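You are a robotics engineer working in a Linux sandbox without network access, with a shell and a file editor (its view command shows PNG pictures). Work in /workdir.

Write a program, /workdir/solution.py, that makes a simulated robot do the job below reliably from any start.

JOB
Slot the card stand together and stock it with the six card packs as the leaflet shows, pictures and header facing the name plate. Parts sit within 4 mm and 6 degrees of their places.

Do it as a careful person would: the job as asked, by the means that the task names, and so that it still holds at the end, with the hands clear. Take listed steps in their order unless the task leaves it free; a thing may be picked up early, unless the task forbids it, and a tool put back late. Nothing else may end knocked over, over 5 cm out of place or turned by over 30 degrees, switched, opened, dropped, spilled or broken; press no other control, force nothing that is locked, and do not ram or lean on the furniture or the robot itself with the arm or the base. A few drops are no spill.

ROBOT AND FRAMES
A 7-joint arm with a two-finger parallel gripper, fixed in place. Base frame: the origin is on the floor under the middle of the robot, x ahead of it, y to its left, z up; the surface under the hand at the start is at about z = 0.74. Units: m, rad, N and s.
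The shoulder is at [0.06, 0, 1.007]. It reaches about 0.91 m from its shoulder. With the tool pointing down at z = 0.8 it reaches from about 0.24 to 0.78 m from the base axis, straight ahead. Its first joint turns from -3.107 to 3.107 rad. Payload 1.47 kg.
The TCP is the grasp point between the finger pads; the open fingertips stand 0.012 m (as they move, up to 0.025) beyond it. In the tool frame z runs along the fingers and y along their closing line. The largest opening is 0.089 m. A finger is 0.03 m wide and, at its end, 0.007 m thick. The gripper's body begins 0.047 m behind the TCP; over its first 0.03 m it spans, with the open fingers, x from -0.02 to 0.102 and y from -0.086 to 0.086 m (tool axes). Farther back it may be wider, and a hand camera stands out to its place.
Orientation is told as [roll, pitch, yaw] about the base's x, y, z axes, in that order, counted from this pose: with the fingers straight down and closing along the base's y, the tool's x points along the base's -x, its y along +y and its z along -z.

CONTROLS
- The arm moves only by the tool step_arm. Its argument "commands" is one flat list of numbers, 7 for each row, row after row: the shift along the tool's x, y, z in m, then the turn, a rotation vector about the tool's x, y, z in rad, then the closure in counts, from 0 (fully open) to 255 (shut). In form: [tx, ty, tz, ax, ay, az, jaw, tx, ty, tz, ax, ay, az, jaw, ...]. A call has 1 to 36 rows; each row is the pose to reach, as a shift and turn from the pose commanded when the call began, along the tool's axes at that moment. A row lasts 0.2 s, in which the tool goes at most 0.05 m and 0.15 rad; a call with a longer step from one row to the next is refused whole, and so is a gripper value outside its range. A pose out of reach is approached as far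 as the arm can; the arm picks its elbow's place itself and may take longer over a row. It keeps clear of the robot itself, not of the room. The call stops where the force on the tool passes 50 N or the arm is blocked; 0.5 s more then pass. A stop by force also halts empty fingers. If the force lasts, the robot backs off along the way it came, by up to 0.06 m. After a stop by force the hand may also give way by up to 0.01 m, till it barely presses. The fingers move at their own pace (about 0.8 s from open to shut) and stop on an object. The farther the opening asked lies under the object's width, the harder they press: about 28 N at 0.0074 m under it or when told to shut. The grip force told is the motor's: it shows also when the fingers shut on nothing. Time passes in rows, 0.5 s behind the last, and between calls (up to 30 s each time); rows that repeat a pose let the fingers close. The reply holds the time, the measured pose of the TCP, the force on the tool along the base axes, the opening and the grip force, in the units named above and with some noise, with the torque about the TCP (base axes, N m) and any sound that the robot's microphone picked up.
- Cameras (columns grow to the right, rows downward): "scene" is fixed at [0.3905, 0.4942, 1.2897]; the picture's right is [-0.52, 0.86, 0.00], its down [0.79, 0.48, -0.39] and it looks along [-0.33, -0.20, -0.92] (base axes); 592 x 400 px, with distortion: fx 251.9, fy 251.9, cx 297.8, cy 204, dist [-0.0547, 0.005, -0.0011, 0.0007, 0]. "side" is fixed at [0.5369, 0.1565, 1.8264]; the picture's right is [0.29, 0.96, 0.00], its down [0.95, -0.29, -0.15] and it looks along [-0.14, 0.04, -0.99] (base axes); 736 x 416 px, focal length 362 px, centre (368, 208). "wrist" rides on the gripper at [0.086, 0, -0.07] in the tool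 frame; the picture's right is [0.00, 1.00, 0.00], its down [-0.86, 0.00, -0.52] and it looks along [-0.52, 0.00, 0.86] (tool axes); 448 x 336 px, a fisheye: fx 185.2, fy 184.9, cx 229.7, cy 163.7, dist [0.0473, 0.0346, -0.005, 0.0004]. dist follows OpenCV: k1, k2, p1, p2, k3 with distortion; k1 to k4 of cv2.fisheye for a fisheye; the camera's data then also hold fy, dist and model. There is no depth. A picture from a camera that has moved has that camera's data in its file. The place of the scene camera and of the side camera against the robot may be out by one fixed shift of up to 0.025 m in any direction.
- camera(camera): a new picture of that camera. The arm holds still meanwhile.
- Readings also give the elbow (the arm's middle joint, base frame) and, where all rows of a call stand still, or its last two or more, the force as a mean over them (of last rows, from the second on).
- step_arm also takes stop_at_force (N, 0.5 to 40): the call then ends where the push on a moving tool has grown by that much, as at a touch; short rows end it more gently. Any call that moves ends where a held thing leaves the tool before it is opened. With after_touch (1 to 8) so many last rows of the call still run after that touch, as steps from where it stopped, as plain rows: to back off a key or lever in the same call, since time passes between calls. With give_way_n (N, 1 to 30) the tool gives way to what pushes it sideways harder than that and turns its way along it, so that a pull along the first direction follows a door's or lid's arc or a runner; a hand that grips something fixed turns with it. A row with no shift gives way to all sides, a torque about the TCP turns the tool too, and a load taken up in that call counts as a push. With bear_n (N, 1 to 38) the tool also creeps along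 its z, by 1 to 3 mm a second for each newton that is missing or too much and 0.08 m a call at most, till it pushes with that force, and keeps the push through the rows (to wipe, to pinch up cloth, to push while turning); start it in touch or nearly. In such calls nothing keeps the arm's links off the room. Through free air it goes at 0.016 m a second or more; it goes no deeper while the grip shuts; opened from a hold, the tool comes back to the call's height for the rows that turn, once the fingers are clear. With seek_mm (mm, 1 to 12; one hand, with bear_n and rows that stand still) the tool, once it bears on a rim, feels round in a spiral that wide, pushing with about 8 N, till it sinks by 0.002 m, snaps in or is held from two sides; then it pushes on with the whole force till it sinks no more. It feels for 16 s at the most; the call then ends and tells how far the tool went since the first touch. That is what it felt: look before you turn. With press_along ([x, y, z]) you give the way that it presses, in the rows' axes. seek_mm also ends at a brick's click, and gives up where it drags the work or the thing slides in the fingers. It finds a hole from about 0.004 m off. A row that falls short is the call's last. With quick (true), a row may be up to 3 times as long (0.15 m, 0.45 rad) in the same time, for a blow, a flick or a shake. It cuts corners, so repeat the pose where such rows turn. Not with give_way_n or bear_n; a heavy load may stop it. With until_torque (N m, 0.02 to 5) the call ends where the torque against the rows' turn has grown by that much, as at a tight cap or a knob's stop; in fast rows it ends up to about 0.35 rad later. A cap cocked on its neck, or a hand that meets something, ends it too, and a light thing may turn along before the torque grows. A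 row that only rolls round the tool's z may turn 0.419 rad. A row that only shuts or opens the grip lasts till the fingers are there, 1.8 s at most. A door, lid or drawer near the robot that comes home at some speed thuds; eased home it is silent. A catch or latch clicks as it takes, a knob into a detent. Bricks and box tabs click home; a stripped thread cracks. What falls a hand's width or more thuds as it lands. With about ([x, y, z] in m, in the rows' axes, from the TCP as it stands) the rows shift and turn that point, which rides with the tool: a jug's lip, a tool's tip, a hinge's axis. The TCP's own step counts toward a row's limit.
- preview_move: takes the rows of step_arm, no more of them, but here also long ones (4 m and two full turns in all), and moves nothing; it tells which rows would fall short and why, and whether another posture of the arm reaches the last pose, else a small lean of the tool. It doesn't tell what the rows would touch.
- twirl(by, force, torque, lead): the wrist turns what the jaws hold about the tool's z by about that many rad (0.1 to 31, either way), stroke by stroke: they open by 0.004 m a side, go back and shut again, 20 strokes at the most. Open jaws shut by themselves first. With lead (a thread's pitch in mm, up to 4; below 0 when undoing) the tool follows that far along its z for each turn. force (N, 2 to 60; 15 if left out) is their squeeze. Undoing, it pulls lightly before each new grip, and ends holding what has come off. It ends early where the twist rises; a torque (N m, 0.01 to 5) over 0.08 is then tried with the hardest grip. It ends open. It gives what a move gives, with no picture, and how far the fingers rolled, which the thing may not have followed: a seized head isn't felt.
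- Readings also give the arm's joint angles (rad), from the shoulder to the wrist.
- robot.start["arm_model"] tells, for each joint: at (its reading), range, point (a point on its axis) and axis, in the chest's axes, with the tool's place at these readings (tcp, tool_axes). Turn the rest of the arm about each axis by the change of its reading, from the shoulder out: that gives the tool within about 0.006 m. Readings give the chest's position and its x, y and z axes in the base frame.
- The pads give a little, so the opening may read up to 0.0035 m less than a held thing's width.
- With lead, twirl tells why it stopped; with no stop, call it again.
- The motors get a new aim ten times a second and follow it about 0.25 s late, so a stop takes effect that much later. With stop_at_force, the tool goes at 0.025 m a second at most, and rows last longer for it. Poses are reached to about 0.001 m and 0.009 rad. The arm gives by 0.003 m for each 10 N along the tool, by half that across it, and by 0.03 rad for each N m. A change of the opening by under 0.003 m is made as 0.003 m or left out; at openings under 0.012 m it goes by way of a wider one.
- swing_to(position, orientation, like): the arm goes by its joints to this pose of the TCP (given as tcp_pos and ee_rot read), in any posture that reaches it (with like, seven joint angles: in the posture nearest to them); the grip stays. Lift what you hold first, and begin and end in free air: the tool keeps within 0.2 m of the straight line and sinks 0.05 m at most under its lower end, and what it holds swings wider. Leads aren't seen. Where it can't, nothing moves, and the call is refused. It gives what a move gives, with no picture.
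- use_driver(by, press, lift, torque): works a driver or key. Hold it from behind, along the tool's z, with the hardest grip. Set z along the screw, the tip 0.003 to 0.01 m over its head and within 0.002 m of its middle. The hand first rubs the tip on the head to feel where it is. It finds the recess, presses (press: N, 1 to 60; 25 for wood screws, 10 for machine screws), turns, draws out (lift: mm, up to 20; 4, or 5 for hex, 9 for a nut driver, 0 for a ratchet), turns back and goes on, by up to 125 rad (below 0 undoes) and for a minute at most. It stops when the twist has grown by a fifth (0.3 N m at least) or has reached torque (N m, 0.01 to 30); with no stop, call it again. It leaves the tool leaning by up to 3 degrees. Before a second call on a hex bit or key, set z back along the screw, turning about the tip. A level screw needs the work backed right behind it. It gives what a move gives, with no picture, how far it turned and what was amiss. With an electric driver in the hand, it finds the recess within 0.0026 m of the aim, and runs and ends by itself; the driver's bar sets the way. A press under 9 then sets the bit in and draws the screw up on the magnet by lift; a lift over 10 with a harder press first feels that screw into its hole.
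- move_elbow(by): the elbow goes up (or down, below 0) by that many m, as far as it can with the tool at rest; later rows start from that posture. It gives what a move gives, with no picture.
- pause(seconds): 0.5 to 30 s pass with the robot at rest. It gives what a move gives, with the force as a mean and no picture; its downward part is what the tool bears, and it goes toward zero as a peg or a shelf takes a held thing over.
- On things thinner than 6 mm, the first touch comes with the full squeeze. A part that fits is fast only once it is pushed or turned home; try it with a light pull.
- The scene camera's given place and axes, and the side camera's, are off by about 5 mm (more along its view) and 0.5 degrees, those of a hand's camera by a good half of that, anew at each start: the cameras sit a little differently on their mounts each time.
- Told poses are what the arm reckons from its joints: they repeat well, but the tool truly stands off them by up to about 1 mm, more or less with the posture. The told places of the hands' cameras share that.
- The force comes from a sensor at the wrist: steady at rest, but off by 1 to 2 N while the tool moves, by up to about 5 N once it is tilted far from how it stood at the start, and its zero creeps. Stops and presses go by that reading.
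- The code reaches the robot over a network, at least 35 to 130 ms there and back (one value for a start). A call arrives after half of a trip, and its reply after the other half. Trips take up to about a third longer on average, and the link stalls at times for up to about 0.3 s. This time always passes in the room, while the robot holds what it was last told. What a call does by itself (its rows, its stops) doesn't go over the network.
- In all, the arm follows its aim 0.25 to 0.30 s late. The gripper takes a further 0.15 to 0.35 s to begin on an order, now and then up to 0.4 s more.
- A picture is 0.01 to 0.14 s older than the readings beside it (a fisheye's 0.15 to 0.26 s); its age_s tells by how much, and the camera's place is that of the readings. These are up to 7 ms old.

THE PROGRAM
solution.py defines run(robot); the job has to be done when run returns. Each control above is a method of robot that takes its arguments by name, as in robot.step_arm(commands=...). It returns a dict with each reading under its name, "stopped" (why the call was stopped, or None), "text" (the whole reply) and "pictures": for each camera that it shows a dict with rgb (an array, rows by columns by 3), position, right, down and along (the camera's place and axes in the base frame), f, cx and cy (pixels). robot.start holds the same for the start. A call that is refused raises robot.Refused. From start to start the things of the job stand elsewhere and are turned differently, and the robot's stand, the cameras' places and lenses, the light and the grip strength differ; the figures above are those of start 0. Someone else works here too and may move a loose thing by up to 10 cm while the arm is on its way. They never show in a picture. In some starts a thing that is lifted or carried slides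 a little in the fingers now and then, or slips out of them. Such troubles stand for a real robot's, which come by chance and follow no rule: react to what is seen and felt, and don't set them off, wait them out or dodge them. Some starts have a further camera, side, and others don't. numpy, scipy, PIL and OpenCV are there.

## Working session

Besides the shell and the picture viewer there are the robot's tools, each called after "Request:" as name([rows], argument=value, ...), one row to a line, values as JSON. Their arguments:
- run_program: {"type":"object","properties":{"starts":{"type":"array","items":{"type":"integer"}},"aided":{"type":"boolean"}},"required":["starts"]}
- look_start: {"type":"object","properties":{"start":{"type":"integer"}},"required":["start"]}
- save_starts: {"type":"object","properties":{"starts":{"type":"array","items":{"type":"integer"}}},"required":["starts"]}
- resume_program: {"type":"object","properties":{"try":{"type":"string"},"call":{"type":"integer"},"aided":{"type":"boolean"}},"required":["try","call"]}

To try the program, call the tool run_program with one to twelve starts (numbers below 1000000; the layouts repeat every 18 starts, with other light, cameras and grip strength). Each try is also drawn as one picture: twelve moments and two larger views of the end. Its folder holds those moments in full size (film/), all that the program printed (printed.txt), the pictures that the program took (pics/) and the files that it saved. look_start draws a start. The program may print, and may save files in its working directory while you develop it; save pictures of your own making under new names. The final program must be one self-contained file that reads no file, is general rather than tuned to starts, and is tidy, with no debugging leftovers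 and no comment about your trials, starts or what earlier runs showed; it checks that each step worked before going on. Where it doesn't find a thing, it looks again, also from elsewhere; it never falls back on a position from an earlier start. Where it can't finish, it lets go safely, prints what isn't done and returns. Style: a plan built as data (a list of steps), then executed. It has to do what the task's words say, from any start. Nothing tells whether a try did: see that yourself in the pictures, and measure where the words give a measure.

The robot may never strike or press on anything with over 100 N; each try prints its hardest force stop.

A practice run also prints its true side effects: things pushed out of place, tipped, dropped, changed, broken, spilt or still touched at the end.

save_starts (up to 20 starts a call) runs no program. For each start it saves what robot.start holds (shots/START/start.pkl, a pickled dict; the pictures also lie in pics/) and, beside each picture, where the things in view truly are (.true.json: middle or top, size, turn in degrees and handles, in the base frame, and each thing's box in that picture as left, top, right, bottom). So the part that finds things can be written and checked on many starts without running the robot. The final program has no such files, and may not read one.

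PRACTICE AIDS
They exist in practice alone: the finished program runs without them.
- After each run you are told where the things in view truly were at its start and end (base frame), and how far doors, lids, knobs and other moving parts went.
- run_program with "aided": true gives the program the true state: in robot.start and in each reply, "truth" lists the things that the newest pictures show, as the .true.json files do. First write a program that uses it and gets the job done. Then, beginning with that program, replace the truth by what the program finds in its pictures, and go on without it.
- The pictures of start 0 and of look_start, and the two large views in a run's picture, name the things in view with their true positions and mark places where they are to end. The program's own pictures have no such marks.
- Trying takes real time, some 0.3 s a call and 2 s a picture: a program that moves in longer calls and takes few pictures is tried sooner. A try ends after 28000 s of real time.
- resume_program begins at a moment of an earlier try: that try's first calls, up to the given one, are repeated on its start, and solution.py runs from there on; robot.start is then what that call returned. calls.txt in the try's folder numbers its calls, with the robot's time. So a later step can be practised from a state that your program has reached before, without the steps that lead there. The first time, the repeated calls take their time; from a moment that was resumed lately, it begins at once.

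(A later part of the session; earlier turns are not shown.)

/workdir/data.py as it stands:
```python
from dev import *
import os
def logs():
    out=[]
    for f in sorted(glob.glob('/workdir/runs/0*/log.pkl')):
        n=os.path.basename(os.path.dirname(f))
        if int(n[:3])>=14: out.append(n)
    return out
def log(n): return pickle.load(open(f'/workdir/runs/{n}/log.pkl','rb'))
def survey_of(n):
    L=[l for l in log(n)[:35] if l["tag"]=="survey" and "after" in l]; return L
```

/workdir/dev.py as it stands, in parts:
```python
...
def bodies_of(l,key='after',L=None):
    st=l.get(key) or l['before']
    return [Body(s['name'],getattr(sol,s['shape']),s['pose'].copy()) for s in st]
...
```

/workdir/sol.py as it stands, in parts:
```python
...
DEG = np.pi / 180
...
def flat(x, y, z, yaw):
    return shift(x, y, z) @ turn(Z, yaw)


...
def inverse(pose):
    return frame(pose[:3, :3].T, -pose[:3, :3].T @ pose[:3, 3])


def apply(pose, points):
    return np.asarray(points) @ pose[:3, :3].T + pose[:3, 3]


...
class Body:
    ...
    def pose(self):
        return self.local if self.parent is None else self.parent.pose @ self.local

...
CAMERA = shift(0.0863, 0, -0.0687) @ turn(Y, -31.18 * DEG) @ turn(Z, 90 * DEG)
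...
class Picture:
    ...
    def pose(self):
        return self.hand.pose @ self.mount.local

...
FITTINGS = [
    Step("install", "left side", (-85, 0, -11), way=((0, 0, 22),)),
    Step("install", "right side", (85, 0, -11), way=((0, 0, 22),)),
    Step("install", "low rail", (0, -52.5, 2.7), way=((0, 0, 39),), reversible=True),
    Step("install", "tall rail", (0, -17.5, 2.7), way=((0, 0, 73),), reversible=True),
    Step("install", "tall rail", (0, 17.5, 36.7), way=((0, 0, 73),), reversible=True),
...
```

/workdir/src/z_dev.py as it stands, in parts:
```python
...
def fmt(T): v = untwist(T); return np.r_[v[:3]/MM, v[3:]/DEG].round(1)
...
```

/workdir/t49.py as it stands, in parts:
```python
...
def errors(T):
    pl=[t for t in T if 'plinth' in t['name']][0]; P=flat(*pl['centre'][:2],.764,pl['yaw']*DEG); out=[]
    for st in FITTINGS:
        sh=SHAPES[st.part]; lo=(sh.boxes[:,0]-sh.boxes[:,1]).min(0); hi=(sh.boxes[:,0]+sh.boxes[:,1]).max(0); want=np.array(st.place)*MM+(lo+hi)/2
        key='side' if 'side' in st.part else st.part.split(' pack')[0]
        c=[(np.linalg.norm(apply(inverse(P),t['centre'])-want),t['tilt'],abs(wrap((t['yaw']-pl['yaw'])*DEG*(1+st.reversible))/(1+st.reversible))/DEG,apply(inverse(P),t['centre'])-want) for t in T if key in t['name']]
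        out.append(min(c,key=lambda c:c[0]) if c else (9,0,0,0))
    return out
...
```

Request:
run_program(starts=[84,85,86,87,88,89,90,91,92,93], aided=true)

```text
start 84: the program ran to its end; ended at 716 s after 361 calls; force stops 0; side effects: none; picture: runs/041_start84/film.png
truly, at the start (base frame, m): stand plinth middle [0.371, 0.22, 0.755], turned 84.0 degrees; stepped side middle [0.231, 0.446, 0.824], turned -135.0 degrees; stepped side middle [0.275, 0.489, 0.824], turned -135.0 degrees; low rail middle [0.134, 0.349, 0.771], turned -45.0 degrees; tall rail middle [0.166, 0.381, 0.788], turned -45.0 degrees; tall rail middle [0.198, 0.413, 0.788], turned -45.0 degrees; header panel middle [0.312, 0.526, 0.814], turned -45.0 degrees; divided shelf middle [0.628, 0.136, 0.772], turned -45.0 degrees; strawberry card pack middle [0.49, 0.083, 0.784], turned -42.0 degrees; strawberry card pack middle [0.534, -0.075, 0.784], turned -149.0 degrees; divided shelf middle [0.717, 0.053, 0.772], turned 47.0 degrees; sunflower card pack middle [0.769, 0.197, 0.784], turned -129.0 degrees; sunflower card pack middle [0.606, 0.06, 0.784], turned -64.0 degrees; divided shelf middle [0.495, 0.355, 0.772], turned -45.0 degrees; rose card pack middle [0.636, 0.215, 0.784], turned 142.0 degrees; rose card pack middle [0.699, 0.137, 0.784], turned -28.0 degrees
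truly, at the end (base frame, m): stand plinth middle [0.372, 0.22, 0.755], turned 84.0 degrees; stepped side middle [0.363, 0.14, 0.825], turned 84.0 degrees; stepped side middle [0.379, 0.301, 0.825], turned 84.0 degrees; low rail middle [0.423, 0.215, 0.786], turned 84.0 degrees; tall rail middle [0.388, 0.218, 0.803], turned -96.0 degrees; tall rail middle [0.354, 0.222, 0.837], turned -96.0 degrees; header panel middle [0.319, 0.225, 0.897], turned 84.0 degrees; divided shelf middle [0.336, 0.223, 0.864], turned 84.0 degrees; strawberry card pack middle [0.403, 0.174, 0.813], turned 84.0 degrees; strawberry card pack middle [0.413, 0.26, 0.813], turned 84.0 degrees; divided shelf middle [0.37, 0.22, 0.83], turned -96.0 degrees; sunflower card pack middle [0.376, 0.263, 0.847], turned 83.0 degrees; sunflower card pack middle [0.367, 0.176, 0.847], turned 84.0 degrees; divided shelf middle [0.405, 0.216, 0.796], turned -96.0 degrees; rose card pack middle [0.332, 0.181, 0.881], turned 84.0 degrees; rose card pack middle [0.341, 0.267, 0.881], turned 84.0 degrees
The stand is built and stocked.
t42 #7 TROUBLE a move stopped: it fell short None z1.095; review header redo []; review shelf redo []; review shelf redo [] | worst 2.1

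start 85: the program ran to its end; ended at 840 s after 392 calls; force stops 0; side effects: none; picture: runs/041_start85/film.png
truly, at the start (base frame, m): stand plinth middle [0.464, 0.346, 0.755], turned 153.0 degrees; stepped side middle [0.301, 0.538, 0.824], turned -132.0 degrees; stepped side middle [0.342, 0.584, 0.824], turned -132.0 degrees; low rail middle [0.209, 0.437, 0.771], turned -42.0 degrees; tall rail middle [0.239, 0.47, 0.788], turned -42.0 degrees; tall rail middle [0.269, 0.504, 0.788], turned -42.0 degrees; header panel middle [0.377, 0.622, 0.814], turned -42.0 degrees; divided shelf middle [0.714, 0.25, 0.772], turned -42.0 degrees; strawberry card pack middle [0.625, 0.194, 0.784], turned -128.0 degrees; strawberry card pack middle [0.554, 0.066, 0.784], turned -50.0 degrees; divided shelf middle [0.758, 0.298, 0.772], turned -42.0 degrees; sunflower card pack middle [0.856, 0.28, 0.784], turned -32.0 degrees; sunflower card pack middle [0.535, 0.142, 0.784], turned -46.0 degrees; divided shelf middle [0.595, 0.446, 0.772], turned 118.0 degrees; rose card pack middle [0.718, 0.168, 0.784], turned -76.0 degrees; rose card pack middle [0.678, 0.014, 0.784], turned -143.0 degrees
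truly, at the end (base frame, m): stand plinth middle [0.463, 0.346, 0.755], turned 153.0 degrees; stepped side middle [0.536, 0.309, 0.825], turned 153.0 degrees; stepped side middle [0.391, 0.382, 0.825], turned 153.0 degrees; low rail middle [0.487, 0.392, 0.786], turned 153.0 degrees; tall rail middle [0.471, 0.361, 0.803], turned 153.0 degrees; tall rail middle [0.455, 0.33, 0.837], turned -27.0 degrees; header panel middle [0.44, 0.298, 0.897], turned 153.0 degrees; divided shelf middle [0.463, 0.345, 0.83], turned 153.0 degrees; strawberry card pack middle [0.44, 0.397, 0.813], turned 153.0 degrees; strawberry card pack middle [0.518, 0.358, 0.813], turned 153.0 degrees; divided shelf middle [0.447, 0.314, 0.864], turned 153.0 degrees; sunflower card pack middle [0.424, 0.365, 0.847], turned 153.0 degrees; sunflower card pack middle [0.502, 0.325, 0.847], turned 153.0 degrees; divided shelf middle [0.478, 0.376, 0.796], turned 153.0 degrees; rose card pack middle [0.409, 0.334, 0.881], turned 154.0 degrees; rose card pack middle [0.486, 0.295, 0.881], turned 154.0 degrees
The stand is built and stocked.
move sunflower pack aside w76 lean 55>55; swung tall rail -1.1 0.0 -17.2 0.4 1.8 0.5; t391 #51 TROUBLE the part slipped out of the fingers shelf z0.896; lose shelf; t506 #68 TROUBLE the part slipped out of the fingers rose pack z1.037; lose rose pack; lose strawberry pack; move sunflower pack aside w20 lean 0>0; move rose pack aside w20 lean 0>0 | worst 1.9

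start 86: the program ran to its end; ended at 647 s after 323 calls; force stops 0; side effects: none; picture: runs/041_start86/film.png
truly, at the start (base frame, m): stand plinth middle [0.544, 0.152, 0.755], turned -32.0 degrees; stepped side middle [0.392, 0.38, 0.824], turned -134.0 degrees; stepped side middle [0.435, 0.425, 0.824], turned -134.0 degrees; low rail middle [0.297, 0.282, 0.771], turned -44.0 degrees; tall rail middle [0.328, 0.314, 0.788], turned -44.0 degrees; tall rail middle [0.36, 0.347, 0.788], turned -44.0 degrees; header panel middle [0.47, 0.462, 0.814], turned -44.0 degrees; divided shelf middle [0.796, 0.08, 0.772], turned -44.0 degrees; strawberry card pack middle [0.66, 0.024, 0.784], turned -41.0 degrees; strawberry card pack middle [0.698, -0.102, 0.784], turned -48.0 degrees; divided shelf middle [0.916, 0.113, 0.772], turned -32.0 degrees; sunflower card pack middle [0.657, -0.115, 0.784], turned 137.0 degrees; sunflower card pack middle [0.615, -0.023, 0.784], turned -48.0 degrees; divided shelf middle [0.658, 0.296, 0.772], turned -44.0 degrees; rose card pack middle [0.726, 0.057, 0.784], turned 97.0 degrees; rose card pack middle [0.781, -0.048, 0.784], turned -51.0 degrees
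truly, at the end (base frame, m): stand plinth middle [0.544, 0.152, 0.755], turned -32.0 degrees; stepped side middle [0.476, 0.195, 0.825], turned -32.0 degrees; stepped side middle [0.613, 0.109, 0.825], turned -32.0 degrees; low rail middle [0.516, 0.108, 0.786], turned 148.0 degrees; tall rail middle [0.535, 0.138, 0.803], turned -32.0 degrees; tall rail middle [0.554, 0.167, 0.837], turned -32.0 degrees; header panel middle [0.572, 0.197, 0.897], turned -32.0 degrees; divided shelf middle [0.527, 0.123, 0.796], turned -32.0 degrees; strawberry card pack middle [0.489, 0.146, 0.813], turned -31.0 degrees; strawberry card pack middle [0.563, 0.098, 0.813], turned -32.0 degrees; divided shelf middle [0.564, 0.182, 0.864], turned -32.0 degrees; sunflower card pack middle [0.581, 0.129, 0.847], turned -31.0 degrees; sunflower card pack middle [0.507, 0.175, 0.847], turned -32.0 degrees; divided shelf middle [0.545, 0.153, 0.83], turned 148.0 degrees; rose card pack middle [0.525, 0.204, 0.881], turned -32.0 degrees; rose card pack middle [0.599, 0.159, 0.881], turned -32.0 degrees
The stand is built and stocked.
move shelf aside w29 lean 62>62 | worst 2.4

start 87: the program ran to its end; ended at 608 s after 309 calls; force stops 0; side effects: none; picture: runs/041_start87/film.png
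truly, at the start (base frame, m): stand plinth middle [0.442, 0.134, 0.755], turned 45.0 degrees; stepped side middle [0.299, 0.389, 0.824], turned -135.0 degrees; stepped side middle [0.342, 0.433, 0.824], turned -135.0 degrees; low rail middle [0.203, 0.292, 0.771], turned -45.0 degrees; tall rail middle [0.235, 0.324, 0.788], turned -45.0 degrees; tall rail middle [0.266, 0.356, 0.788], turned -45.0 degrees; header panel middle [0.379, 0.47, 0.814], turned -45.0 degrees; divided shelf middle [0.7, 0.084, 0.772], turned -45.0 degrees; strawberry card pack middle [0.563, 0.029, 0.784], turned -42.0 degrees; strawberry card pack middle [0.561, -0.082, 0.784], turned -157.0 degrees; divided shelf middle [0.834, 0.154, 0.772], turned 4.0 degrees; sunflower card pack middle [0.661, -0.077, 0.784], turned 155.0 degrees; sunflower card pack middle [0.517, -0.017, 0.784], turned -49.0 degrees; divided shelf middle [0.564, 0.302, 0.772], turned -45.0 degrees; rose card pack middle [0.621, 0.05, 0.784], turned -82.0 degrees; rose card pack middle [0.626, -0.15, 0.784], turned 103.0 degrees
truly, at the end (base frame, m): stand plinth middle [0.442, 0.134, 0.755], turned 45.0 degrees; stepped side middle [0.385, 0.076, 0.825], turned 45.0 degrees; stepped side middle [0.5, 0.191, 0.825], turned 45.0 degrees; low rail middle [0.48, 0.097, 0.786], turned 45.0 degrees; tall rail middle [0.455, 0.121, 0.803], turned 45.0 degrees; tall rail middle [0.43, 0.146, 0.837], turned -135.0 degrees; header panel middle [0.405, 0.171, 0.897], turned 45.0 degrees; divided shelf middle [0.418, 0.159, 0.864], turned 45.0 degrees; strawberry card pack middle [0.436, 0.078, 0.813], turned 45.0 degrees; strawberry card pack middle [0.499, 0.139, 0.813], turned 45.0 degrees; divided shelf middle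 [0.467, 0.11, 0.796], turned -135.0 degrees; sunflower card pack middle [0.474, 0.165, 0.847], turned 45.0 degrees; sunflower card pack middle [0.412, 0.103, 0.847], turned 45.0 degrees; divided shelf middle [0.442, 0.135, 0.83], turned -135.0 degrees; rose card pack middle [0.449, 0.189, 0.881], turned 45.0 degrees; rose card pack middle [0.387, 0.128, 0.881], turned 45.0 degrees
The stand is built and stocked.
move shelf aside w29 lean 25>25 | worst 2.1

start 88: the program ran to its end; ended at 1032 s after 477 calls; force stops 0; side effects: none; picture: runs/041_start88/film.png
truly, at the start (base frame, m): stand plinth middle [0.524, -0.015, 0.755], turned -90.0 degrees; stepped side middle [0.543, 0.234, 0.824], turned 180.0 degrees; stepped side middle [0.605, 0.234, 0.824], turned 180.0 degrees; low rail middle [0.406, 0.236, 0.771], turned -90.0 degrees; tall rail middle [0.451, 0.235, 0.788], turned -90.0 degrees; tall rail middle [0.496, 0.235, 0.788], turned -90.0 degrees; header panel middle [0.656, 0.233, 0.814], turned -90.0 degrees; divided shelf middle [0.614, -0.297, 0.772], turned 89.0 degrees; strawberry card pack middle [0.471, -0.237, 0.784], turned 95.0 degrees; strawberry card pack middle [0.419, -0.454, 0.75], turned -10.0 degrees; divided shelf middle [0.667, -0.267, 0.772], turned -90.0 degrees; sunflower card pack middle [0.541, -0.293, 0.784], turned -159.0 degrees; sunflower card pack middle [0.38, -0.296, 0.784], turned 103.0 degrees; divided shelf middle [0.664, -0.017, 0.772], turned -90.0 degrees; rose card pack middle [0.425, -0.258, 0.784], turned 95.0 degrees; rose card pack middle [0.551, -0.456, 0.75], turned -172.0 degrees
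truly, at the end (base frame, m): stand plinth middle [0.526, -0.015, 0.755], turned -91.0 degrees; stepped side middle [0.527, 0.066, 0.825], turned -90.0 degrees; stepped side middle [0.525, -0.096, 0.825], turned -90.0 degrees; low rail middle [0.474, -0.015, 0.786], turned -91.0 degrees; tall rail middle [0.509, -0.015, 0.803], turned 89.0 degrees; tall rail middle [0.544, -0.015, 0.837], turned 89.0 degrees; header panel middle [0.579, -0.016, 0.897], turned -91.0 degrees; divided shelf middle [0.527, -0.015, 0.83], turned -91.0 degrees; strawberry card pack middle [0.491, 0.029, 0.813], turned -90.0 degrees; strawberry card pack middle [0.492, -0.058, 0.813], turned -91.0 degrees; divided shelf middle [0.562, -0.016, 0.864], turned -91.0 degrees; sunflower card pack middle [0.526, -0.059, 0.847], turned -91.0 degrees; sunflower card pack middle [0.527, 0.029, 0.847], turned -91.0 degrees; divided shelf middle [0.491, -0.014, 0.796], turned 90.0 degrees; rose card pack middle [0.563, 0.028, 0.881], turned -91.0 degrees; rose card pack middle [0.562, -0.059, 0.881], turned -91.0 degrees
The stand is built and stocked.
swung shelf 0.1 1.2 -3.0 4.0 -0.1 -0.0; move rose pack aside w76 lean 15>15; move rose pack aside w76 lean 35>55; t618 #79 TROUBLE the part slipped out of the fingers rose pack z0.924; lose rose pack; move strawberry pack aside w76 lean 30>60; read turned strawberry pack; move strawberry pack aside w20 lean 0>0; move strawberry pack aside w20 lean 55>35 | worst 2.2

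start 89: the program ran to its end; ended at 691 s after 343 calls; force stops 0; side effects: none; picture: runs/041_start89/film.png
truly, at the start (base frame, m): stand plinth middle [0.554, 0.123, 0.755], turned 143.0 degrees; stepped side middle [0.393, 0.348, 0.824], turned -133.0 degrees; stepped side middle [0.436, 0.393, 0.824], turned -133.0 degrees; low rail middle [0.3, 0.249, 0.771], turned -43.0 degrees; tall rail middle [0.331, 0.282, 0.788], turned -43.0 degrees; tall rail middle [0.361, 0.315, 0.788], turned -43.0 degrees; header panel middle [0.471, 0.431, 0.814], turned -43.0 degrees; divided shelf middle [0.801, 0.051, 0.772], turned -43.0 degrees; strawberry card pack middle [0.684, -0.015, 0.784], turned -128.0 degrees; strawberry card pack middle [0.79, -0.157, 0.784], turned -145.0 degrees; divided shelf middle [0.926, 0.04, 0.772], turned 116.0 degrees; sunflower card pack middle [0.766, -0.02, 0.784], turned -12.0 degrees; sunflower card pack middle [0.62, -0.053, 0.784], turned -47.0 degrees; divided shelf middle [0.634, 0.251, 0.772], turned 133.0 degrees; rose card pack middle [0.762, -0.117, 0.784], turned -137.0 degrees; rose card pack middle [0.68, -0.111, 0.784], turned 30.0 degrees
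truly, at the end (base frame, m): stand plinth middle [0.554, 0.123, 0.755], turned 143.0 degrees; stepped side middle [0.619, 0.073, 0.825], turned 143.0 degrees; stepped side middle [0.49, 0.171, 0.825], turned 143.0 degrees; low rail middle [0.586, 0.164, 0.786], turned -37.0 degrees; tall rail middle [0.564, 0.136, 0.803], turned -37.0 degrees; tall rail middle [0.543, 0.108, 0.837], turned -37.0 degrees; header panel middle [0.522, 0.08, 0.897], turned 143.0 degrees; divided shelf middle [0.575, 0.15, 0.796], turned 143.0 degrees; strawberry card pack middle [0.542, 0.178, 0.813], turned 142.0 degrees; strawberry card pack middle [0.61, 0.123, 0.813], turned 143.0 degrees; divided shelf middle [0.532, 0.094, 0.864], turned -37.0 degrees; sunflower card pack middle [0.52, 0.15, 0.847], turned 143.0 degrees; sunflower card pack middle [0.588, 0.097, 0.847], turned 142.0 degrees; divided shelf middle [0.554, 0.121, 0.83], turned 143.0 degrees; rose card pack middle [0.499, 0.122, 0.881], turned 142.0 degrees; rose card pack middle [0.567, 0.068, 0.881], turned 143.0 degrees
The stand is built and stocked.
move shelf aside w4 lean 45>45; t180 #25 TROUBLE the part slipped out of the fingers low rail z0.867; lose low rail; lose sunflower pack; t466 #65 TROUBLE the sunflower pack is not where it was None z0.876 | worst 1.8

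start 90: the program ran to its end; ended at 712 s after 340 calls; force stops 0; side effects: none; picture: runs/041_start90/film.png
truly, at the start (base frame, m): stand plinth middle [0.458, 0.323, 0.755], turned 149.0 degrees; stepped side middle [0.274, 0.508, 0.824], turned -135.0 degrees; stepped side middle [0.318, 0.552, 0.824], turned -135.0 degrees; low rail middle [0.178, 0.411, 0.771], turned -45.0 degrees; tall rail middle [0.21, 0.443, 0.788], turned -45.0 degrees; tall rail middle [0.241, 0.475, 0.788], turned -45.0 degrees; header panel middle [0.354, 0.589, 0.814], turned -45.0 degrees; divided shelf middle [0.675, 0.202, 0.772], turned -45.0 degrees; strawberry card pack middle [0.537, 0.148, 0.784], turned -42.0 degrees; strawberry card pack middle [0.574, 0.021, 0.784], turned -49.0 degrees; divided shelf middle [0.807, 0.273, 0.772], turned 7.0 degrees; sunflower card pack middle [0.665, 0.114, 0.784], turned -42.0 degrees; sunflower card pack middle [0.653, 0.047, 0.784], turned -71.0 degrees; divided shelf middle [0.539, 0.42, 0.772], turned -45.0 degrees; rose card pack middle [0.583, 0.195, 0.784], turned -42.0 degrees; rose card pack middle [0.581, -0.047, 0.784], turned -58.0 degrees
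truly, at the end (base frame, m): stand plinth middle [0.458, 0.323, 0.755], turned 149.0 degrees; stepped side middle [0.527, 0.281, 0.825], turned 149.0 degrees; stepped side middle [0.389, 0.364, 0.825], turned 149.0 degrees; low rail middle [0.485, 0.368, 0.786], turned 149.0 degrees; tall rail middle [0.467, 0.338, 0.803], turned -31.0 degrees; tall rail middle [0.449, 0.308, 0.837], turned -31.0 degrees; header panel middle [0.431, 0.278, 0.897], turned 149.0 degrees; divided shelf middle [0.44, 0.292, 0.864], turned 149.0 degrees; strawberry card pack middle [0.514, 0.332, 0.813], turned 149.0 degrees; strawberry card pack middle [0.439, 0.376, 0.813], turned 149.0 degrees; divided shelf middle [0.475, 0.353, 0.796], turned -31.0 degrees; sunflower card pack middle [0.496, 0.301, 0.847], turned 149.0 degrees; sunflower card pack middle [0.421, 0.347, 0.847], turned 149.0 degrees; divided shelf middle [0.457, 0.322, 0.83], turned -31.0 degrees; rose card pack middle [0.403, 0.315, 0.881], turned 149.0 degrees; rose card pack middle [0.477, 0.272, 0.881], turned 149.0 degrees
The stand is built and stocked.
move shelf aside w29 lean 25>25; move rose pack aside w20 lean 0>0 | worst 1.8

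start 91: the program ran to its end; ended at 1054 s after 505 calls; force stops 0; side effects: none; picture: runs/041_start91/film.png
truly, at the start (base frame, m): stand plinth middle [0.249, 0.343, 0.755], turned -141.0 degrees; stepped side middle [0.088, 0.597, 0.824], turned -131.0 degrees; stepped side middle [0.129, 0.644, 0.824], turned -131.0 degrees; low rail middle [-0.002, 0.494, 0.771], turned -41.0 degrees; tall rail middle [0.027, 0.528, 0.788], turned -41.0 degrees; tall rail middle [0.057, 0.562, 0.788], turned -41.0 degrees; header panel middle [0.162, 0.682, 0.814], turned -41.0 degrees; divided shelf middle [0.514, 0.302, 0.772], turned -38.0 degrees; strawberry card pack middle [0.371, 0.253, 0.784], turned -38.0 degrees; strawberry card pack middle [0.448, 0.076, 0.784], turned 82.0 degrees; divided shelf middle [0.588, 0.32, 0.772], turned -46.0 degrees; sunflower card pack middle [0.474, 0.241, 0.784], turned -125.0 degrees; sunflower card pack middle [0.34, 0.178, 0.784], turned -13.0 degrees; divided shelf middle [0.349, 0.566, 0.772], turned -40.0 degrees; rose card pack middle [0.536, 0.172, 0.784], turned 120.0 degrees; rose card pack middle [0.612, 0.392, 0.784], turned 148.0 degrees
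truly, at the end (base frame, m): stand plinth middle [0.249, 0.343, 0.755], turned -141.0 degrees; stepped side middle [0.312, 0.395, 0.825], turned -141.0 degrees; stepped side middle [0.186, 0.293, 0.825], turned -141.0 degrees; low rail middle [0.216, 0.385, 0.786], turned 39.0 degrees; tall rail middle [0.26, 0.33, 0.837], turned -141.0 degrees; tall rail middle [0.238, 0.357, 0.803], turned 39.0 degrees; header panel middle [0.282, 0.303, 0.897], turned -141.0 degrees; divided shelf middle [0.227, 0.37, 0.796], turned -141.0 degrees; strawberry card pack middle [0.191, 0.346, 0.813], turned -141.0 degrees; strawberry card pack middle [0.258, 0.4, 0.813], turned -141.0 degrees; divided shelf middle [0.249, 0.344, 0.83], turned 39.0 degrees; sunflower card pack middle [0.215, 0.317, 0.847], turned -141.0 degrees; sunflower card pack middle [0.282, 0.373, 0.847], turned -141.0 degrees; divided shelf middle [0.271, 0.317, 0.864], turned -141.0 degrees; rose card pack middle [0.304, 0.345, 0.881], turned -141.0 degrees; rose card pack middle [0.236, 0.291, 0.881], turned -141.0 degrees
The stand is built and stocked.
t176 #26 TROUBLE the part slipped out of the fingers tall rail z0.848; lose tall rail; t293 #43 TROUBLE the part slipped out of the fingers shelf z0.968; lose shelf; t327 #48 TROUBLE the part slipped out of the fingers shelf z0.917; lose shelf; t362 #53 TROUBLE the part slipped out of the fingers shelf z0.922; lose shelf; t471 #68 TROUBLE the part slipped out of the fingers shelf z0.943; lose shelf; move shelf aside w4 lean 0>0; t640 #87 TROUBLE the part slipped out of the fingers rose pack z1.038; lose rose pack; read turned rose pack; move rose pack aside w20 lean 35>55; t893 #117 TROUBLE the part slipped out of the fingers strawberry pack z1.069; lose strawberry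 pack; read turned strawberry pack; move strawberry pack aside w20 lean 55>35 | worst 2.2

start 92: the program ran to its end; ended at 1033 s after 448 calls; force stops 0; side effects: none; picture: runs/041_start92/film.png
truly, at the start (base frame, m): stand plinth middle [0.53, 0.276, 0.755], turned -45.0 degrees; stepped side middle [0.365, 0.464, 0.824], turned -135.0 degrees; stepped side middle [0.409, 0.508, 0.824], turned -135.0 degrees; low rail middle [0.269, 0.368, 0.771], turned -45.0 degrees; tall rail middle [0.301, 0.4, 0.788], turned -45.0 degrees; tall rail middle [0.332, 0.431, 0.788], turned -45.0 degrees; header panel middle [0.445, 0.544, 0.814], turned -45.0 degrees; divided shelf middle [0.764, 0.156, 0.772], turned -45.0 degrees; strawberry card pack middle [0.758, -0.031, 0.784], turned 110.0 degrees; strawberry card pack middle [0.731, -0.146, 0.75], turned -157.0 degrees; divided shelf middle [0.802, 0.035, 0.772], turned 145.0 degrees; sunflower card pack middle [0.887, 0.194, 0.784], turned -26.0 degrees; sunflower card pack middle [0.632, -0.038, 0.784], turned -79.0 degrees; divided shelf middle [0.629, 0.375, 0.772], turned -45.0 degrees; rose card pack middle [0.672, 0.148, 0.784], turned -42.0 degrees; rose card pack middle [0.692, 0.035, 0.784], turned 120.0 degrees
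truly, at the end (base frame, m): stand plinth middle [0.531, 0.276, 0.755], turned -45.0 degrees; stepped side middle [0.474, 0.334, 0.825], turned -45.0 degrees; stepped side middle [0.588, 0.219, 0.825], turned -45.0 degrees; low rail middle [0.494, 0.239, 0.786], turned 135.0 degrees; tall rail middle [0.519, 0.264, 0.803], turned 135.0 degrees; tall rail middle [0.543, 0.289, 0.837], turned 135.0 degrees; header panel middle [0.568, 0.313, 0.897], turned -45.0 degrees; divided shelf middle [0.556, 0.301, 0.864], turned -45.0 degrees; strawberry card pack middle [0.475, 0.282, 0.813], turned -45.0 degrees; strawberry card pack middle [0.537, 0.221, 0.813], turned -45.0 degrees; divided shelf middle [0.532, 0.277, 0.83], turned 135.0 degrees; sunflower card pack middle [0.562, 0.246, 0.847], turned -45.0 degrees; sunflower card pack middle [0.5, 0.307, 0.847], turned -45.0 degrees; divided shelf middle [0.507, 0.252, 0.796], turned 135.0 degrees; rose card pack middle [0.525, 0.331, 0.881], turned -45.0 degrees; rose card pack middle [0.587, 0.271, 0.881], turned -45.0 degrees
The stand is built and stocked.
move sunflower pack aside w20 lean 45>45; move rose pack aside w20 lean 0>0; t682 #84 TROUBLE the part slipped out of the fingers sunflower pack z0.976; lose sunflower pack; t720 #89 TROUBLE the part slipped out of the fingers sunflower pack z0.925; lose sunflower pack; move strawberry pack aside w76 lean 0>0; t869 #104 TROUBLE the part slipped out of the fingers strawberry pack z0.805; lose strawberry pack; move strawberry pack aside w76 lean 28>62 | worst 2.3

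start 93: the program ran to its end; ended at 680 s after 318 calls; force stops 0; side effects: none; picture: runs/041_start93/film.png
truly, at the start (base frame, m): stand plinth middle [0.46, 0.205, 0.755], turned -45.0 degrees; stepped side middle [0.295, 0.393, 0.824], turned -135.0 degrees; stepped side middle [0.338, 0.437, 0.824], turned -135.0 degrees; low rail middle [0.198, 0.297, 0.771], turned -45.0 degrees; tall rail middle [0.23, 0.329, 0.788], turned -45.0 degrees; tall rail middle [0.262, 0.361, 0.788], turned -45.0 degrees; header panel middle [0.375, 0.474, 0.814], turned -45.0 degrees; divided shelf middle [0.693, 0.085, 0.772], turned -45.0 degrees; strawberry card pack middle [0.555, 0.032, 0.784], turned -42.0 degrees; strawberry card pack middle [0.631, 0.012, 0.784], turned -53.0 degrees; divided shelf middle [0.803, 0.147, 0.772], turned -142.0 degrees; sunflower card pack middle [0.783, -0.002, 0.784], turned 73.0 degrees; sunflower card pack middle [0.681, -0.029, 0.784], turned -131.0 degrees; divided shelf middle [0.62, 0.226, 0.772], turned 136.0 degrees; rose card pack middle [0.485, -0.048, 0.784], turned -49.0 degrees; rose card pack middle [0.718, -0.082, 0.784], turned -145.0 degrees
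truly, at the end (base frame, m): stand plinth middle [0.46, 0.205, 0.755], turned -45.0 degrees; stepped side middle [0.403, 0.263, 0.825], turned -45.0 degrees; stepped side middle [0.517, 0.148, 0.825], turned -45.0 degrees; low rail middle [0.423, 0.169, 0.786], turned 135.0 degrees; tall rail middle [0.448, 0.194, 0.803], turned 135.0 degrees; tall rail middle [0.473, 0.218, 0.837], turned -45.0 degrees; header panel middle [0.497, 0.243, 0.897], turned -45.0 degrees; divided shelf middle [0.485, 0.231, 0.864], turned -45.0 degrees; strawberry card pack middle [0.405, 0.212, 0.813], turned -45.0 degrees; strawberry card pack middle [0.466, 0.15, 0.813], turned -45.0 degrees; divided shelf middle [0.436, 0.182, 0.796], turned -45.0 degrees; sunflower card pack middle [0.491, 0.175, 0.847], turned -44.0 degrees; sunflower card pack middle [0.43, 0.236, 0.847], turned -45.0 degrees; divided shelf middle [0.461, 0.206, 0.83], turned -45.0 degrees; rose card pack middle [0.454, 0.261, 0.881], turned -45.0 degrees; rose card pack middle [0.516, 0.2, 0.881], turned -45.0 degrees
The stand is built and stocked.
move shelf aside w29 lean 15>15; swung shelf 0.0 0.6 0.6 -0.1 -0.1 0.1 | worst 2.1
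```

```bash
cd /workdir; cat t49.py t51.py; python t49.py 041; python t51.py 041; head -12 runs/041_start84/detail.txt | cut -c1-220; grep -n -B3 -A3 'review' runs/041_start84/detail.txt | cut -c1-200 | head -50
```

```text
# true end errors from the last truth in aided logs
from data import *
def errors(T):
    pl=[t for t in T if 'plinth' in t['name']][0]; P=flat(*pl['centre'][:2],.764,pl['yaw']*DEG); out=[]
    for st in FITTINGS:
        sh=SHAPES[st.part]; lo=(sh.boxes[:,0]-sh.boxes[:,1]).min(0); hi=(sh.boxes[:,0]+sh.boxes[:,1]).max(0); want=np.array(st.place)*MM+(lo+hi)/2
        key='side' if 'side' in st.part else st.part.split(' pack')[0]
        c=[(np.linalg.norm(apply(inverse(P),t['centre'])-want),t['tilt'],abs(wrap((t['yaw']-pl['yaw'])*DEG*(1+st.reversible))/(1+st.reversible))/DEG,apply(inverse(P),t['centre'])-want) for t in T if key in t['name']]
        out.append(min(c,key=lambda c:c[0]) if c else (9,0,0,0))
    return out
if __name__=='__main__':
  for n in logs():
    if n[:3] in sys.argv[1:]:
        L=log(n); T={}
        T=max((l['truth'] for l in L[-3:]),key=len); e=errors(T)
        print(n,len(T),' '.join(f'{x[0]*1000:.1f}' for x in e),'| tilt',max(abs(x[1]) for x in e),'yaw',round(max(x[2] for x in e)))
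# front views of the finished stand, rectified
from data import *
def front(n):
    L=log(n); best=None
    for l in L[-3:]:
        p=pic_m(l); pl=[b for b in bodies_of(l) if b.name=='plinth'][0].pose
        e=apply(inverse(pl),p.pose[:3,3])
        if best is None or e[1]<best[0]: best=(e[1],p,pl)
    _,p,pl=best; eye=p.pose[:3,3]; c=apply(pl,(0,0,.085)); z=unit(c-eye); x=unit(np.cross(z,Z)); y=np.cross(z,x)
    u,v=np.meshgrid(np.linspace(-.115,.115,380),np.linspace(-.1,.09,310)); im=sample(p.rgb,p.project(c+u[...,None]*x+v[...,None]*y),cv2.INTER_CUBIC)
    im=(np.clip(im/np.percentile(im,99.5),0,1)**.4*255).astype(np.uint8).copy(); cv2.putText(im,n,(5,20),0,.6,(0,255,255),2); return im
save('s.png',grid([front(n) for n in logs() if n[:3]==sys.argv[1]],5))
041_start84 16 1.1 1.5 1.3 1.4 0.7 1.0 1.5 2.1 1.9 1.2 1.7 2.3 1.3 0.8 2.6 | tilt 0 yaw 1
041_start85 16 0.4 1.2 0.8 0.7 0.5 1.5 1.0 1.1 1.6 1.6 0.7 2.5 1.6 1.7 1.6 | tilt 0 yaw 1
041_start86 16 1.1 0.2 0.6 0.9 0.8 0.6 1.6 1.5 1.8 1.9 0.9 1.6 1.6 1.7 2.8 | tilt 0 yaw 1
041_start87 16 0.8 0.8 0.9 0.9 0.6 0.3 0.9 1.1 0.9 1.2 2.1 1.3 2.6 1.9 2.6 | tilt 0 yaw 0
041_start88 16 0.7 0.6 1.1 0.7 0.7 0.6 1.2 1.1 0.6 2.1 2.2 2.0 2.1 1.6 2.4 | tilt 0 yaw 1
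041_start89 16 0.9 1.5 1.1 1.2 1.2 1.2 1.5 2.1 1.1 1.8 1.7 0.9 1.8 3.0 1.8 | tilt 0 yaw 1
041_start90 16 0.8 1.3 0.3 0.3 0.3 0.3 1.1 1.5 1.1 1.2 1.0 2.0 2.6 2.1 1.7 | tilt 0 yaw 0
041_start91 16 0.8 1.4 1.2 0.5 0.7 0.8 1.3 1.1 0.5 2.8 2.9 3.6 1.4 3.7 4.0 | tilt 0 yaw 0
041_start92 16 0.7 0.9 0.3 0.6 0.8 0.3 0.6 1.5 1.2 1.2 1.6 1.8 1.3 1.9 1.2 | tilt 0 yaw 0
041_start93 16 0.7 0.9 1.2 1.5 0.9 0.9 1.4 1.5 2.0 1.9 1.6 1.3 1.3 2.1 1.2 | tilt 0 yaw 1
  >> 2.0 [] None
  >> 42.5 ["out of reach, approached as far as the arm can: row 2 (row 2: the arm would meet the robot's body; short by 0.019 m and 0.052 rad)"] None
** t42 #7 TROUBLE a move stopped: it fell short None z1.095
   at ['attempt', 'survey', 'find_bench', 'follow']
  feel True -17.0 0.3 27.8 0.0 0.0 0.0 | 0.2 -0.3 0.2
  find rack True 7 0.89/1558 2s [134.5 348.8 746.   -0.    0.  -45.1]
  find plinth True 7 0.99/632 1s [371.4 219.3 764.    0.    0.   84.2]
adjust 10 #18 -3.2 -0.4 -1.7 -0.4 -0.1 -0.3 rack:0.97 low :0.88 tall:0.95 tall:0.86 left:0.88 righ:0.88 head:0.89 plin:0.99
  find strawberry pack True 10 0.98/459 2s [490.9  82.3 784.2  64.6 167.6  -0.1]
  find strawberry pack True 10 0.96/521 2s [ 533.8  -75.6  785.2    0.2    1.  -149.2]
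  find sunflower pack True 10 0.97/393 2s [606.8  59.6 785.2  -0.3  -0.2 -64.1]
  find sunflower pack True 10 0.94/251 2s [ 768.9  197.4  785.4    0.4    0.6 -129. ]
79-45 t341 put header 0.52/109 d[0.0 -1.2 -0.0 1.3 -0.0 0.3] hand[-1.1 0.8 -0.4] 
80-adjust 3 #49 -3.2 -0.6 -1.5 -0.4 -0.1 -0.3 rack:0.98 low :0.97 tall:0.97 tall:0.89 left:0.68 righ:0.77 head:0.96 plin:0.96 stra:0.96 stra:0.98 sunf:0.94 sunf:0.00 rose:0.91 rose:0.71 shel:0.94 shel
81-adjust 3 #49 -3.2 -0.6 -1.5 -0.4 -0.1 -0.3 rack:0.98 low :0.97 tall:0.97 tall:0.90 left:0.68 righ:0.77 head:0.95 plin:0.95 stra:0.96 stra:0.98 sunf:0.94 sunf:0.00 rose:0.91 rose:0.71 shel:0.95 shel
82:** review header redo []
83-move shelf final w4 lean 15>15
84-49 t368 take shelf 0.96/71 d[0.5 0.8 0.1 0.0 0.1 0.2] hand[-1.2 -0.8 0.7] 
85-  feel False -0.3 0.2 0.4 0.0 -0.1 0.1 | 0.5 -0.4 0.5
--
93-53 t394 put shelf 0.18/66 d[-0.4 0.1 0.2 -0.1 -0.2 0.0] hand[-0.4 -0.6 0.6] 
94-adjust 3 #57 -3.2 -0.6 -1.5 -0.4 -0.1 -0.3 rack:0.97 low :0.92 tall:0.88 tall:0.87 left:0.56 righ:0.67 head:0.94 plin:0.92 stra:0.96 stra:0.97 sunf:0.96 sunf:0.78 rose:0.91 rose:0.97 shel:0.61 shel
95-adjust 3 #57 -3.2 -0.6 -1.5 -0.4 -0.1 -0.3 rack:0.97 low :0.92 tall:0.88 tall:0.86 left:0.58 righ:0.68 head:0.93 plin:0.91 stra:0.97 stra:0.97 sunf:0.96 sunf:0.80 rose:0.91 rose:0.97 shel:0.55 shel
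96:** review shelf redo []
97-move shelf final w4 lean 15>15
98-57 t416 take shelf 0.97/84 d[-0.6 -0.7 0.1 -0.0 0.1 -0.4] hand[-2.3 0.2 1.3] 
99-  feel False -0.2 0.6 0.2 -0.3 0.0 -0.2 | 0.7 -0.4 0.4
--
118-66 t473 put shelf 0.46/81 d[-0.1 0.5 0.9 0.1 -0.4 0.3] hand[0.1 -0.9 0.1] 
119-adjust 3 #70 -3.2 -0.6 -1.5 -0.4 -0.1 -0.3 rack:0.98 low :0.93 tall:0.82 tall:0.95 left:0.78 righ:0.70 head:0.86 plin:0.87 stra:0.96 stra:0.96 sunf:0.98 sunf:0.93 rose:0.93 rose:0.89 shel:0.46 she
120-adjust 3 #70 -3.2 -0.6 -1.5 -0.4 -0.1 -0.3 rack:0.98 low :0.93 tall:0.82 tall:0.95 left:0.79 righ:0.68 head:0.88 plin:0.87 stra:0.96 stra:0.96 sunf:0.99 sunf:0.93 rose:0.93 rose:0.91 shel:0.49 she
121:** review shelf redo []
122-move rose pack final w76 lean 0>0
123-70 t494 take rose pack 0.99/192 d[0.5 -0.0 -0.1 0.0 -0.1 0.3] hand[0.1 0.4 0.7] 
124-  feel False 0.4 -0.2 0.0 0.1 -0.0 -0.0 | 0.4 -0.7 0.5
```

View /workdir/v/s.png

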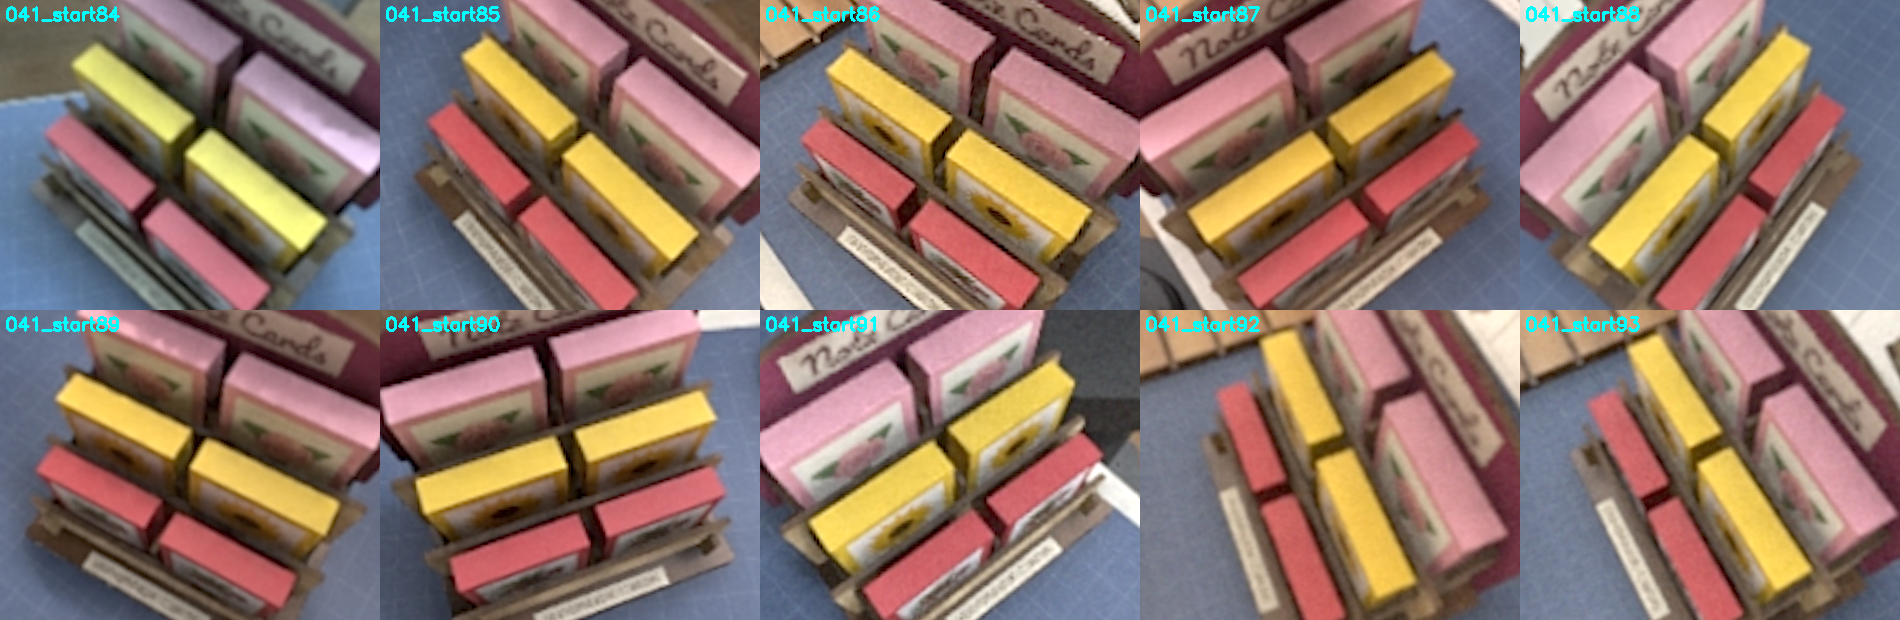

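```bash
cd /workdir; cat > t71.py <<'E'
from t49 import *
rows=[]
for n in logs():
    if int(n[:3])<24 or n[:3] in ('025','036','040'): continue
    L=log(n); Ts=[l['truth'] for l in L[-3:] if l['truth']]
    if not Ts: continue
    T=max(Ts,key=len)
    if len(T)<16: continue
    e=errors(T); v=np.array([x[3] for x in e])*1e3
    if np.abs(v).max()>8: continue
    B=bodies_of(L[-1]); pl=[b for b in B if b.name=='plinth'][0].pose
    est=[]
    for st in FITTINGS[9:]:
        est.append(min((apply(inverse(pl),b.pose[:3,3])*1e3-st.place for b in B if b.name==st.part),key=np.linalg.norm))
    est=np.array(est); side=np.array([-1,1]*3)
    tp=[t for t in T if 'plinth' in t['name']][0]; pe=apply(inverse(flat(*tp['centre'][:2],.764,tp['yaw']*DEG)),pl[:3,3])*1e3
    p=v[9:]; m=fmt(inverse(CAMERA)@L[-1]['mount'])
    print(n,'y',p[:,1].round(1),'est',est[:,1].mean().round(1),'out',(p[:,0]*side).mean().round(1),'x',p[:,0].mean().round(1),'shelf y',v[6:9,1].mean().round(1),'plinth est',pe[:2].round(1),'mount',m[:3].round(1)); rows.append(np.c_[p[:,0]*side,p[:,1],p[:,2]])
R=np.array(rows); print(R.mean((0,1)),R.std((0,1)),R.mean(0)); d=np.linalg.norm(R,axis=2); print(np.sort(d.max(1)).round(1))
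E
python t71.py
```

```text
024_start38 y [ 0.4  0.4 -0.   0.7 -1.8 -0.4] est 0.6 out 1.7 x -0.1 shelf y 1.4 plinth est [-0.5 -1.2] mount [ 0.  -1.6 -4.2]
024_start40 y [ 0.6 -0.4  0.3 -0.   1.8  0. ] est -0.4 out 1.4 x 0.6 shelf y 1.2 plinth est [0.1 1.5] mount [ 1.9  0.  -7.1]
024_start43 y [0.6 0.2 0.2 0.5 0.5 0.1] est 0.8 out 1.6 x -0.1 shelf y 1.0 plinth est [-0.7 -0.4] mount [ 3.  -1.3  1.1]
024_start44 y [-0.2 -1.1 -1.1 -1.   0.9 -1.7] est -0.3 out 1.7 x -0.2 shelf y 0.7 plinth est [-0.4 -1.3] mount [-2.  -0.3 -3.2]
024_start45 y [ 0.5 -0.5  1.   0.1  1.9 -0.5] est -0.7 out 1.6 x 0.3 shelf y 1.4 plinth est [0.8 0.3] mount [ 1.6  4.3 -1.2]
024_start46 y [ 0.8  0.2 -0.4  0.4  0.5 -0.2] est -0.1 out 1.6 x 0.0 shelf y 0.9 plinth est [-0.5 -0.2] mount [0.4 1.9 0.5]
024_start50 y [ 0.9  2.  -0.1  1.5  0.4  1. ] est 0.2 out 1.3 x 0.6 shelf y 0.8 plinth est [0.7 1.8] mount [ 0.5 -0.  -0.6]
024_start52 y [ 1.  0.  1.  0. -0.  1.] est 0.3 out 1.0 x 0.3 shelf y 0.7 plinth est [-0.5  0.5] mount [ 0.9 -0.1  3.8]
024_start53 y [-0.3  0.3 -0.3 -1.1 -0.3 -0.3] est -0.7 out 1.4 x -0.2 shelf y 0.8 plinth est [0.2 0.2] mount [1.  0.5 2.8]
024_start54 y [ 0.6 -0.7  0.3 -0.7  0.7  0.7] est -0.8 out 1.4 x 0.3 shelf y 1.1 plinth est [0.9 0.6] mount [ 0.6  2.3 -4.5]
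029_start70 y [ 1.  1.  2.  1. -0. -1.] est -0.2 out 1.3 x 0.3 shelf y 1.7 plinth est [1.2 0.3] mount [ 2.4  2.1 -2. ]
029_start71 y [ 0.3 -0.3  1.1 -0.3  1.9 -1.7] est 0.3 out 1.1 x -0.3 shelf y 0.8 plinth est [-0.7 -0.8] mount [-2.   0.5 -3.4]
029_start72 y [-0.2 -0.7 -0.2 -0.1 -1.  -0.6] est -0.5 out 1.4 x 0.5 shelf y 0.5 plinth est [-0.8 -0.3] mount [ 3.1 -1.9 -5.8]
029_start73 y [ 0.9  1.4  0.4  1.6 -0.2  2.4] est 0.4 out 1.1 x -0.8 shelf y 1.1 plinth est [-0.   1.1] mount [ 1.1  3.5 -6.3]
029_start75 y [ 0.4  1.1 -0.7 -0.7 -0.4 -0.4] est -0.2 out 1.5 x 0.8 shelf y 1.2 plinth est [ 1.5 -1.1] mount [-0.2 -0.2 -4.3]
029_start76 y [-0.8 -1.2 -0.5 -2.  -1.6 -1.6] est -0.9 out 1.0 x 1.1 shelf y -0.3 plinth est [ 1.5 -0.6] mount [ 1.3 -0.4  1.9]
029_start77 y [-0.4  0.2  0.2 -0.2  1.2 -0.1] est 0.2 out 1.0 x -0.3 shelf y 1.3 plinth est [-0.2 -0.4] mount [1.9 1.6 1.3]
029_start78 y [-0.6 -0.7 -0.7 -1.5 -2.4 -1.5] est -0.7 out 1.4 x 0.5 shelf y 0.3 plinth est [ 1.  -0.1] mount [3.4 2.5 0.6]
030_start74 y [ 0.4  1.1  0.   0.  -0.4 -0.4] est -0.2 out 1.0 x 0.1 shelf y 1.6 plinth est [0.1 1.4] mount [ 0.7  0.8 -3.3]
030_start79 y [-0.2 -1.2  0.9 -0.2 -0.2 -0.6] est -0.5 out 1.2 x 0.2 shelf y 0.4 plinth est [0.3 1.4] mount [ 3.2 -0.6 -9.5]
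030_start80 y [-0.  -1.1 -0.7 -1.8 -1.6 -2.7] est -1.7 out 1.1 x 1.0 shelf y 0.5 plinth est [-0.1 -0.5] mount [ 1.5 -0.4 -2.5]
030_start81 y [ 1.9 -0.5  1.6  0.1  1.1  1.7] est 0.4 out 1.2 x 0.5 shelf y 1.3 plinth est [ 0.3 -0.5] mount [-1.1  0.7  2.5]
041_start84 y [ 0.7  0.7  0.4  0.5 -0.6 -1.6] est -0.3 out 1.4 x 0.2 shelf y 1.6 plinth est [-0.1  0.5] mount [-3.2 -0.6 -1.5]
041_start85 y [-0.   0.2  1.   0.8 -0.7  0. ] est -0.6 out 1.5 x -0.3 shelf y 1.0 plinth est [-0.3  0. ] mount [ 0.1 -0.6  0.4]
041_start86 y [-1.   0.1 -0.1  0.1  0.8 -0.7] est 0.3 out 1.7 x 0.1 shelf y 1.3 plinth est [ 1.1 -0.8] mount [ 2.9 -1.8 -1.4]
041_start87 y [-0.4 -1.1 -0.7 -0.7 -0.4 -1.8] est -0.6 out 1.7 x 0.4 shelf y 0.2 plinth est [-0.7 -0.1] mount [ 2.2 -0.3  3.4]
041_start88 y [ 1.2  1.8  0.2  0.8 -0.8  1.8] est 0.2 out 1.7 x -0.0 shelf y 0.7 plinth est [-0.7  0.8] mount [1.4 3.7 0.2]
041_start89 y [ 1.1 -1.1  0.3 -1.1  1.3 -1.7] est -0.5 out 1.4 x -0.3 shelf y 1.3 plinth est [-0.4  0.7] mount [3.1 0.7 0.1]
041_start90 y [-1.1  0.2 -0.7 -1.5 -1.6 -0.6] est -1.1 out 1.4 x 0.1 shelf y 0.9 plinth est [ 1.5 -0.4] mount [ 2.4  1.2 -1.7]
041_start91 y [-1.9 -2.8 -2.5 -1.2 -3.6 -3.8] est -1.3 out 1.4 x -0.4 shelf y -0.5 plinth est [-2.1 -2.2] mount [-0.6  0.1 -3.1]
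041_start92 y [-0.4  1.1 -0.   0.7 -0.4  0.4] est 0.1 out 1.4 x -0.2 shelf y 0.9 plinth est [-0.3  0.9] mount [-3.2  1.5  3.2]
041_start93 y [0.4 1.1 0.7 0.7 1.1 0.4] est 0.0 out 1.4 x -0.2 shelf y 1.4 plinth est [-0.6 -0.7] mount [ 2.1  0.5 -2.3]
[ 1.368 -0.074 -0.   ] [0.694 1.057 0.   ] [[ 1.058  0.192 -0.   ]
 [ 1.547 -0.007 -0.   ]
 [ 1.264  0.092 -0.   ]
 [ 1.582 -0.146 -0.   ]
 [ 1.369 -0.119 -0.   ]
 [ 1.388 -0.455 -0.   ]]
[1.8 1.8 1.9 1.9 2.  2.1 2.1 2.2 2.2 2.3 2.4 2.4 2.4 2.5 2.5 2.6 2.6 2.6 2.6 2.6 2.7 2.7 2.7 2.8 2.8 2.8 2.9 3.  3.  3.  3.3 4. ]
```

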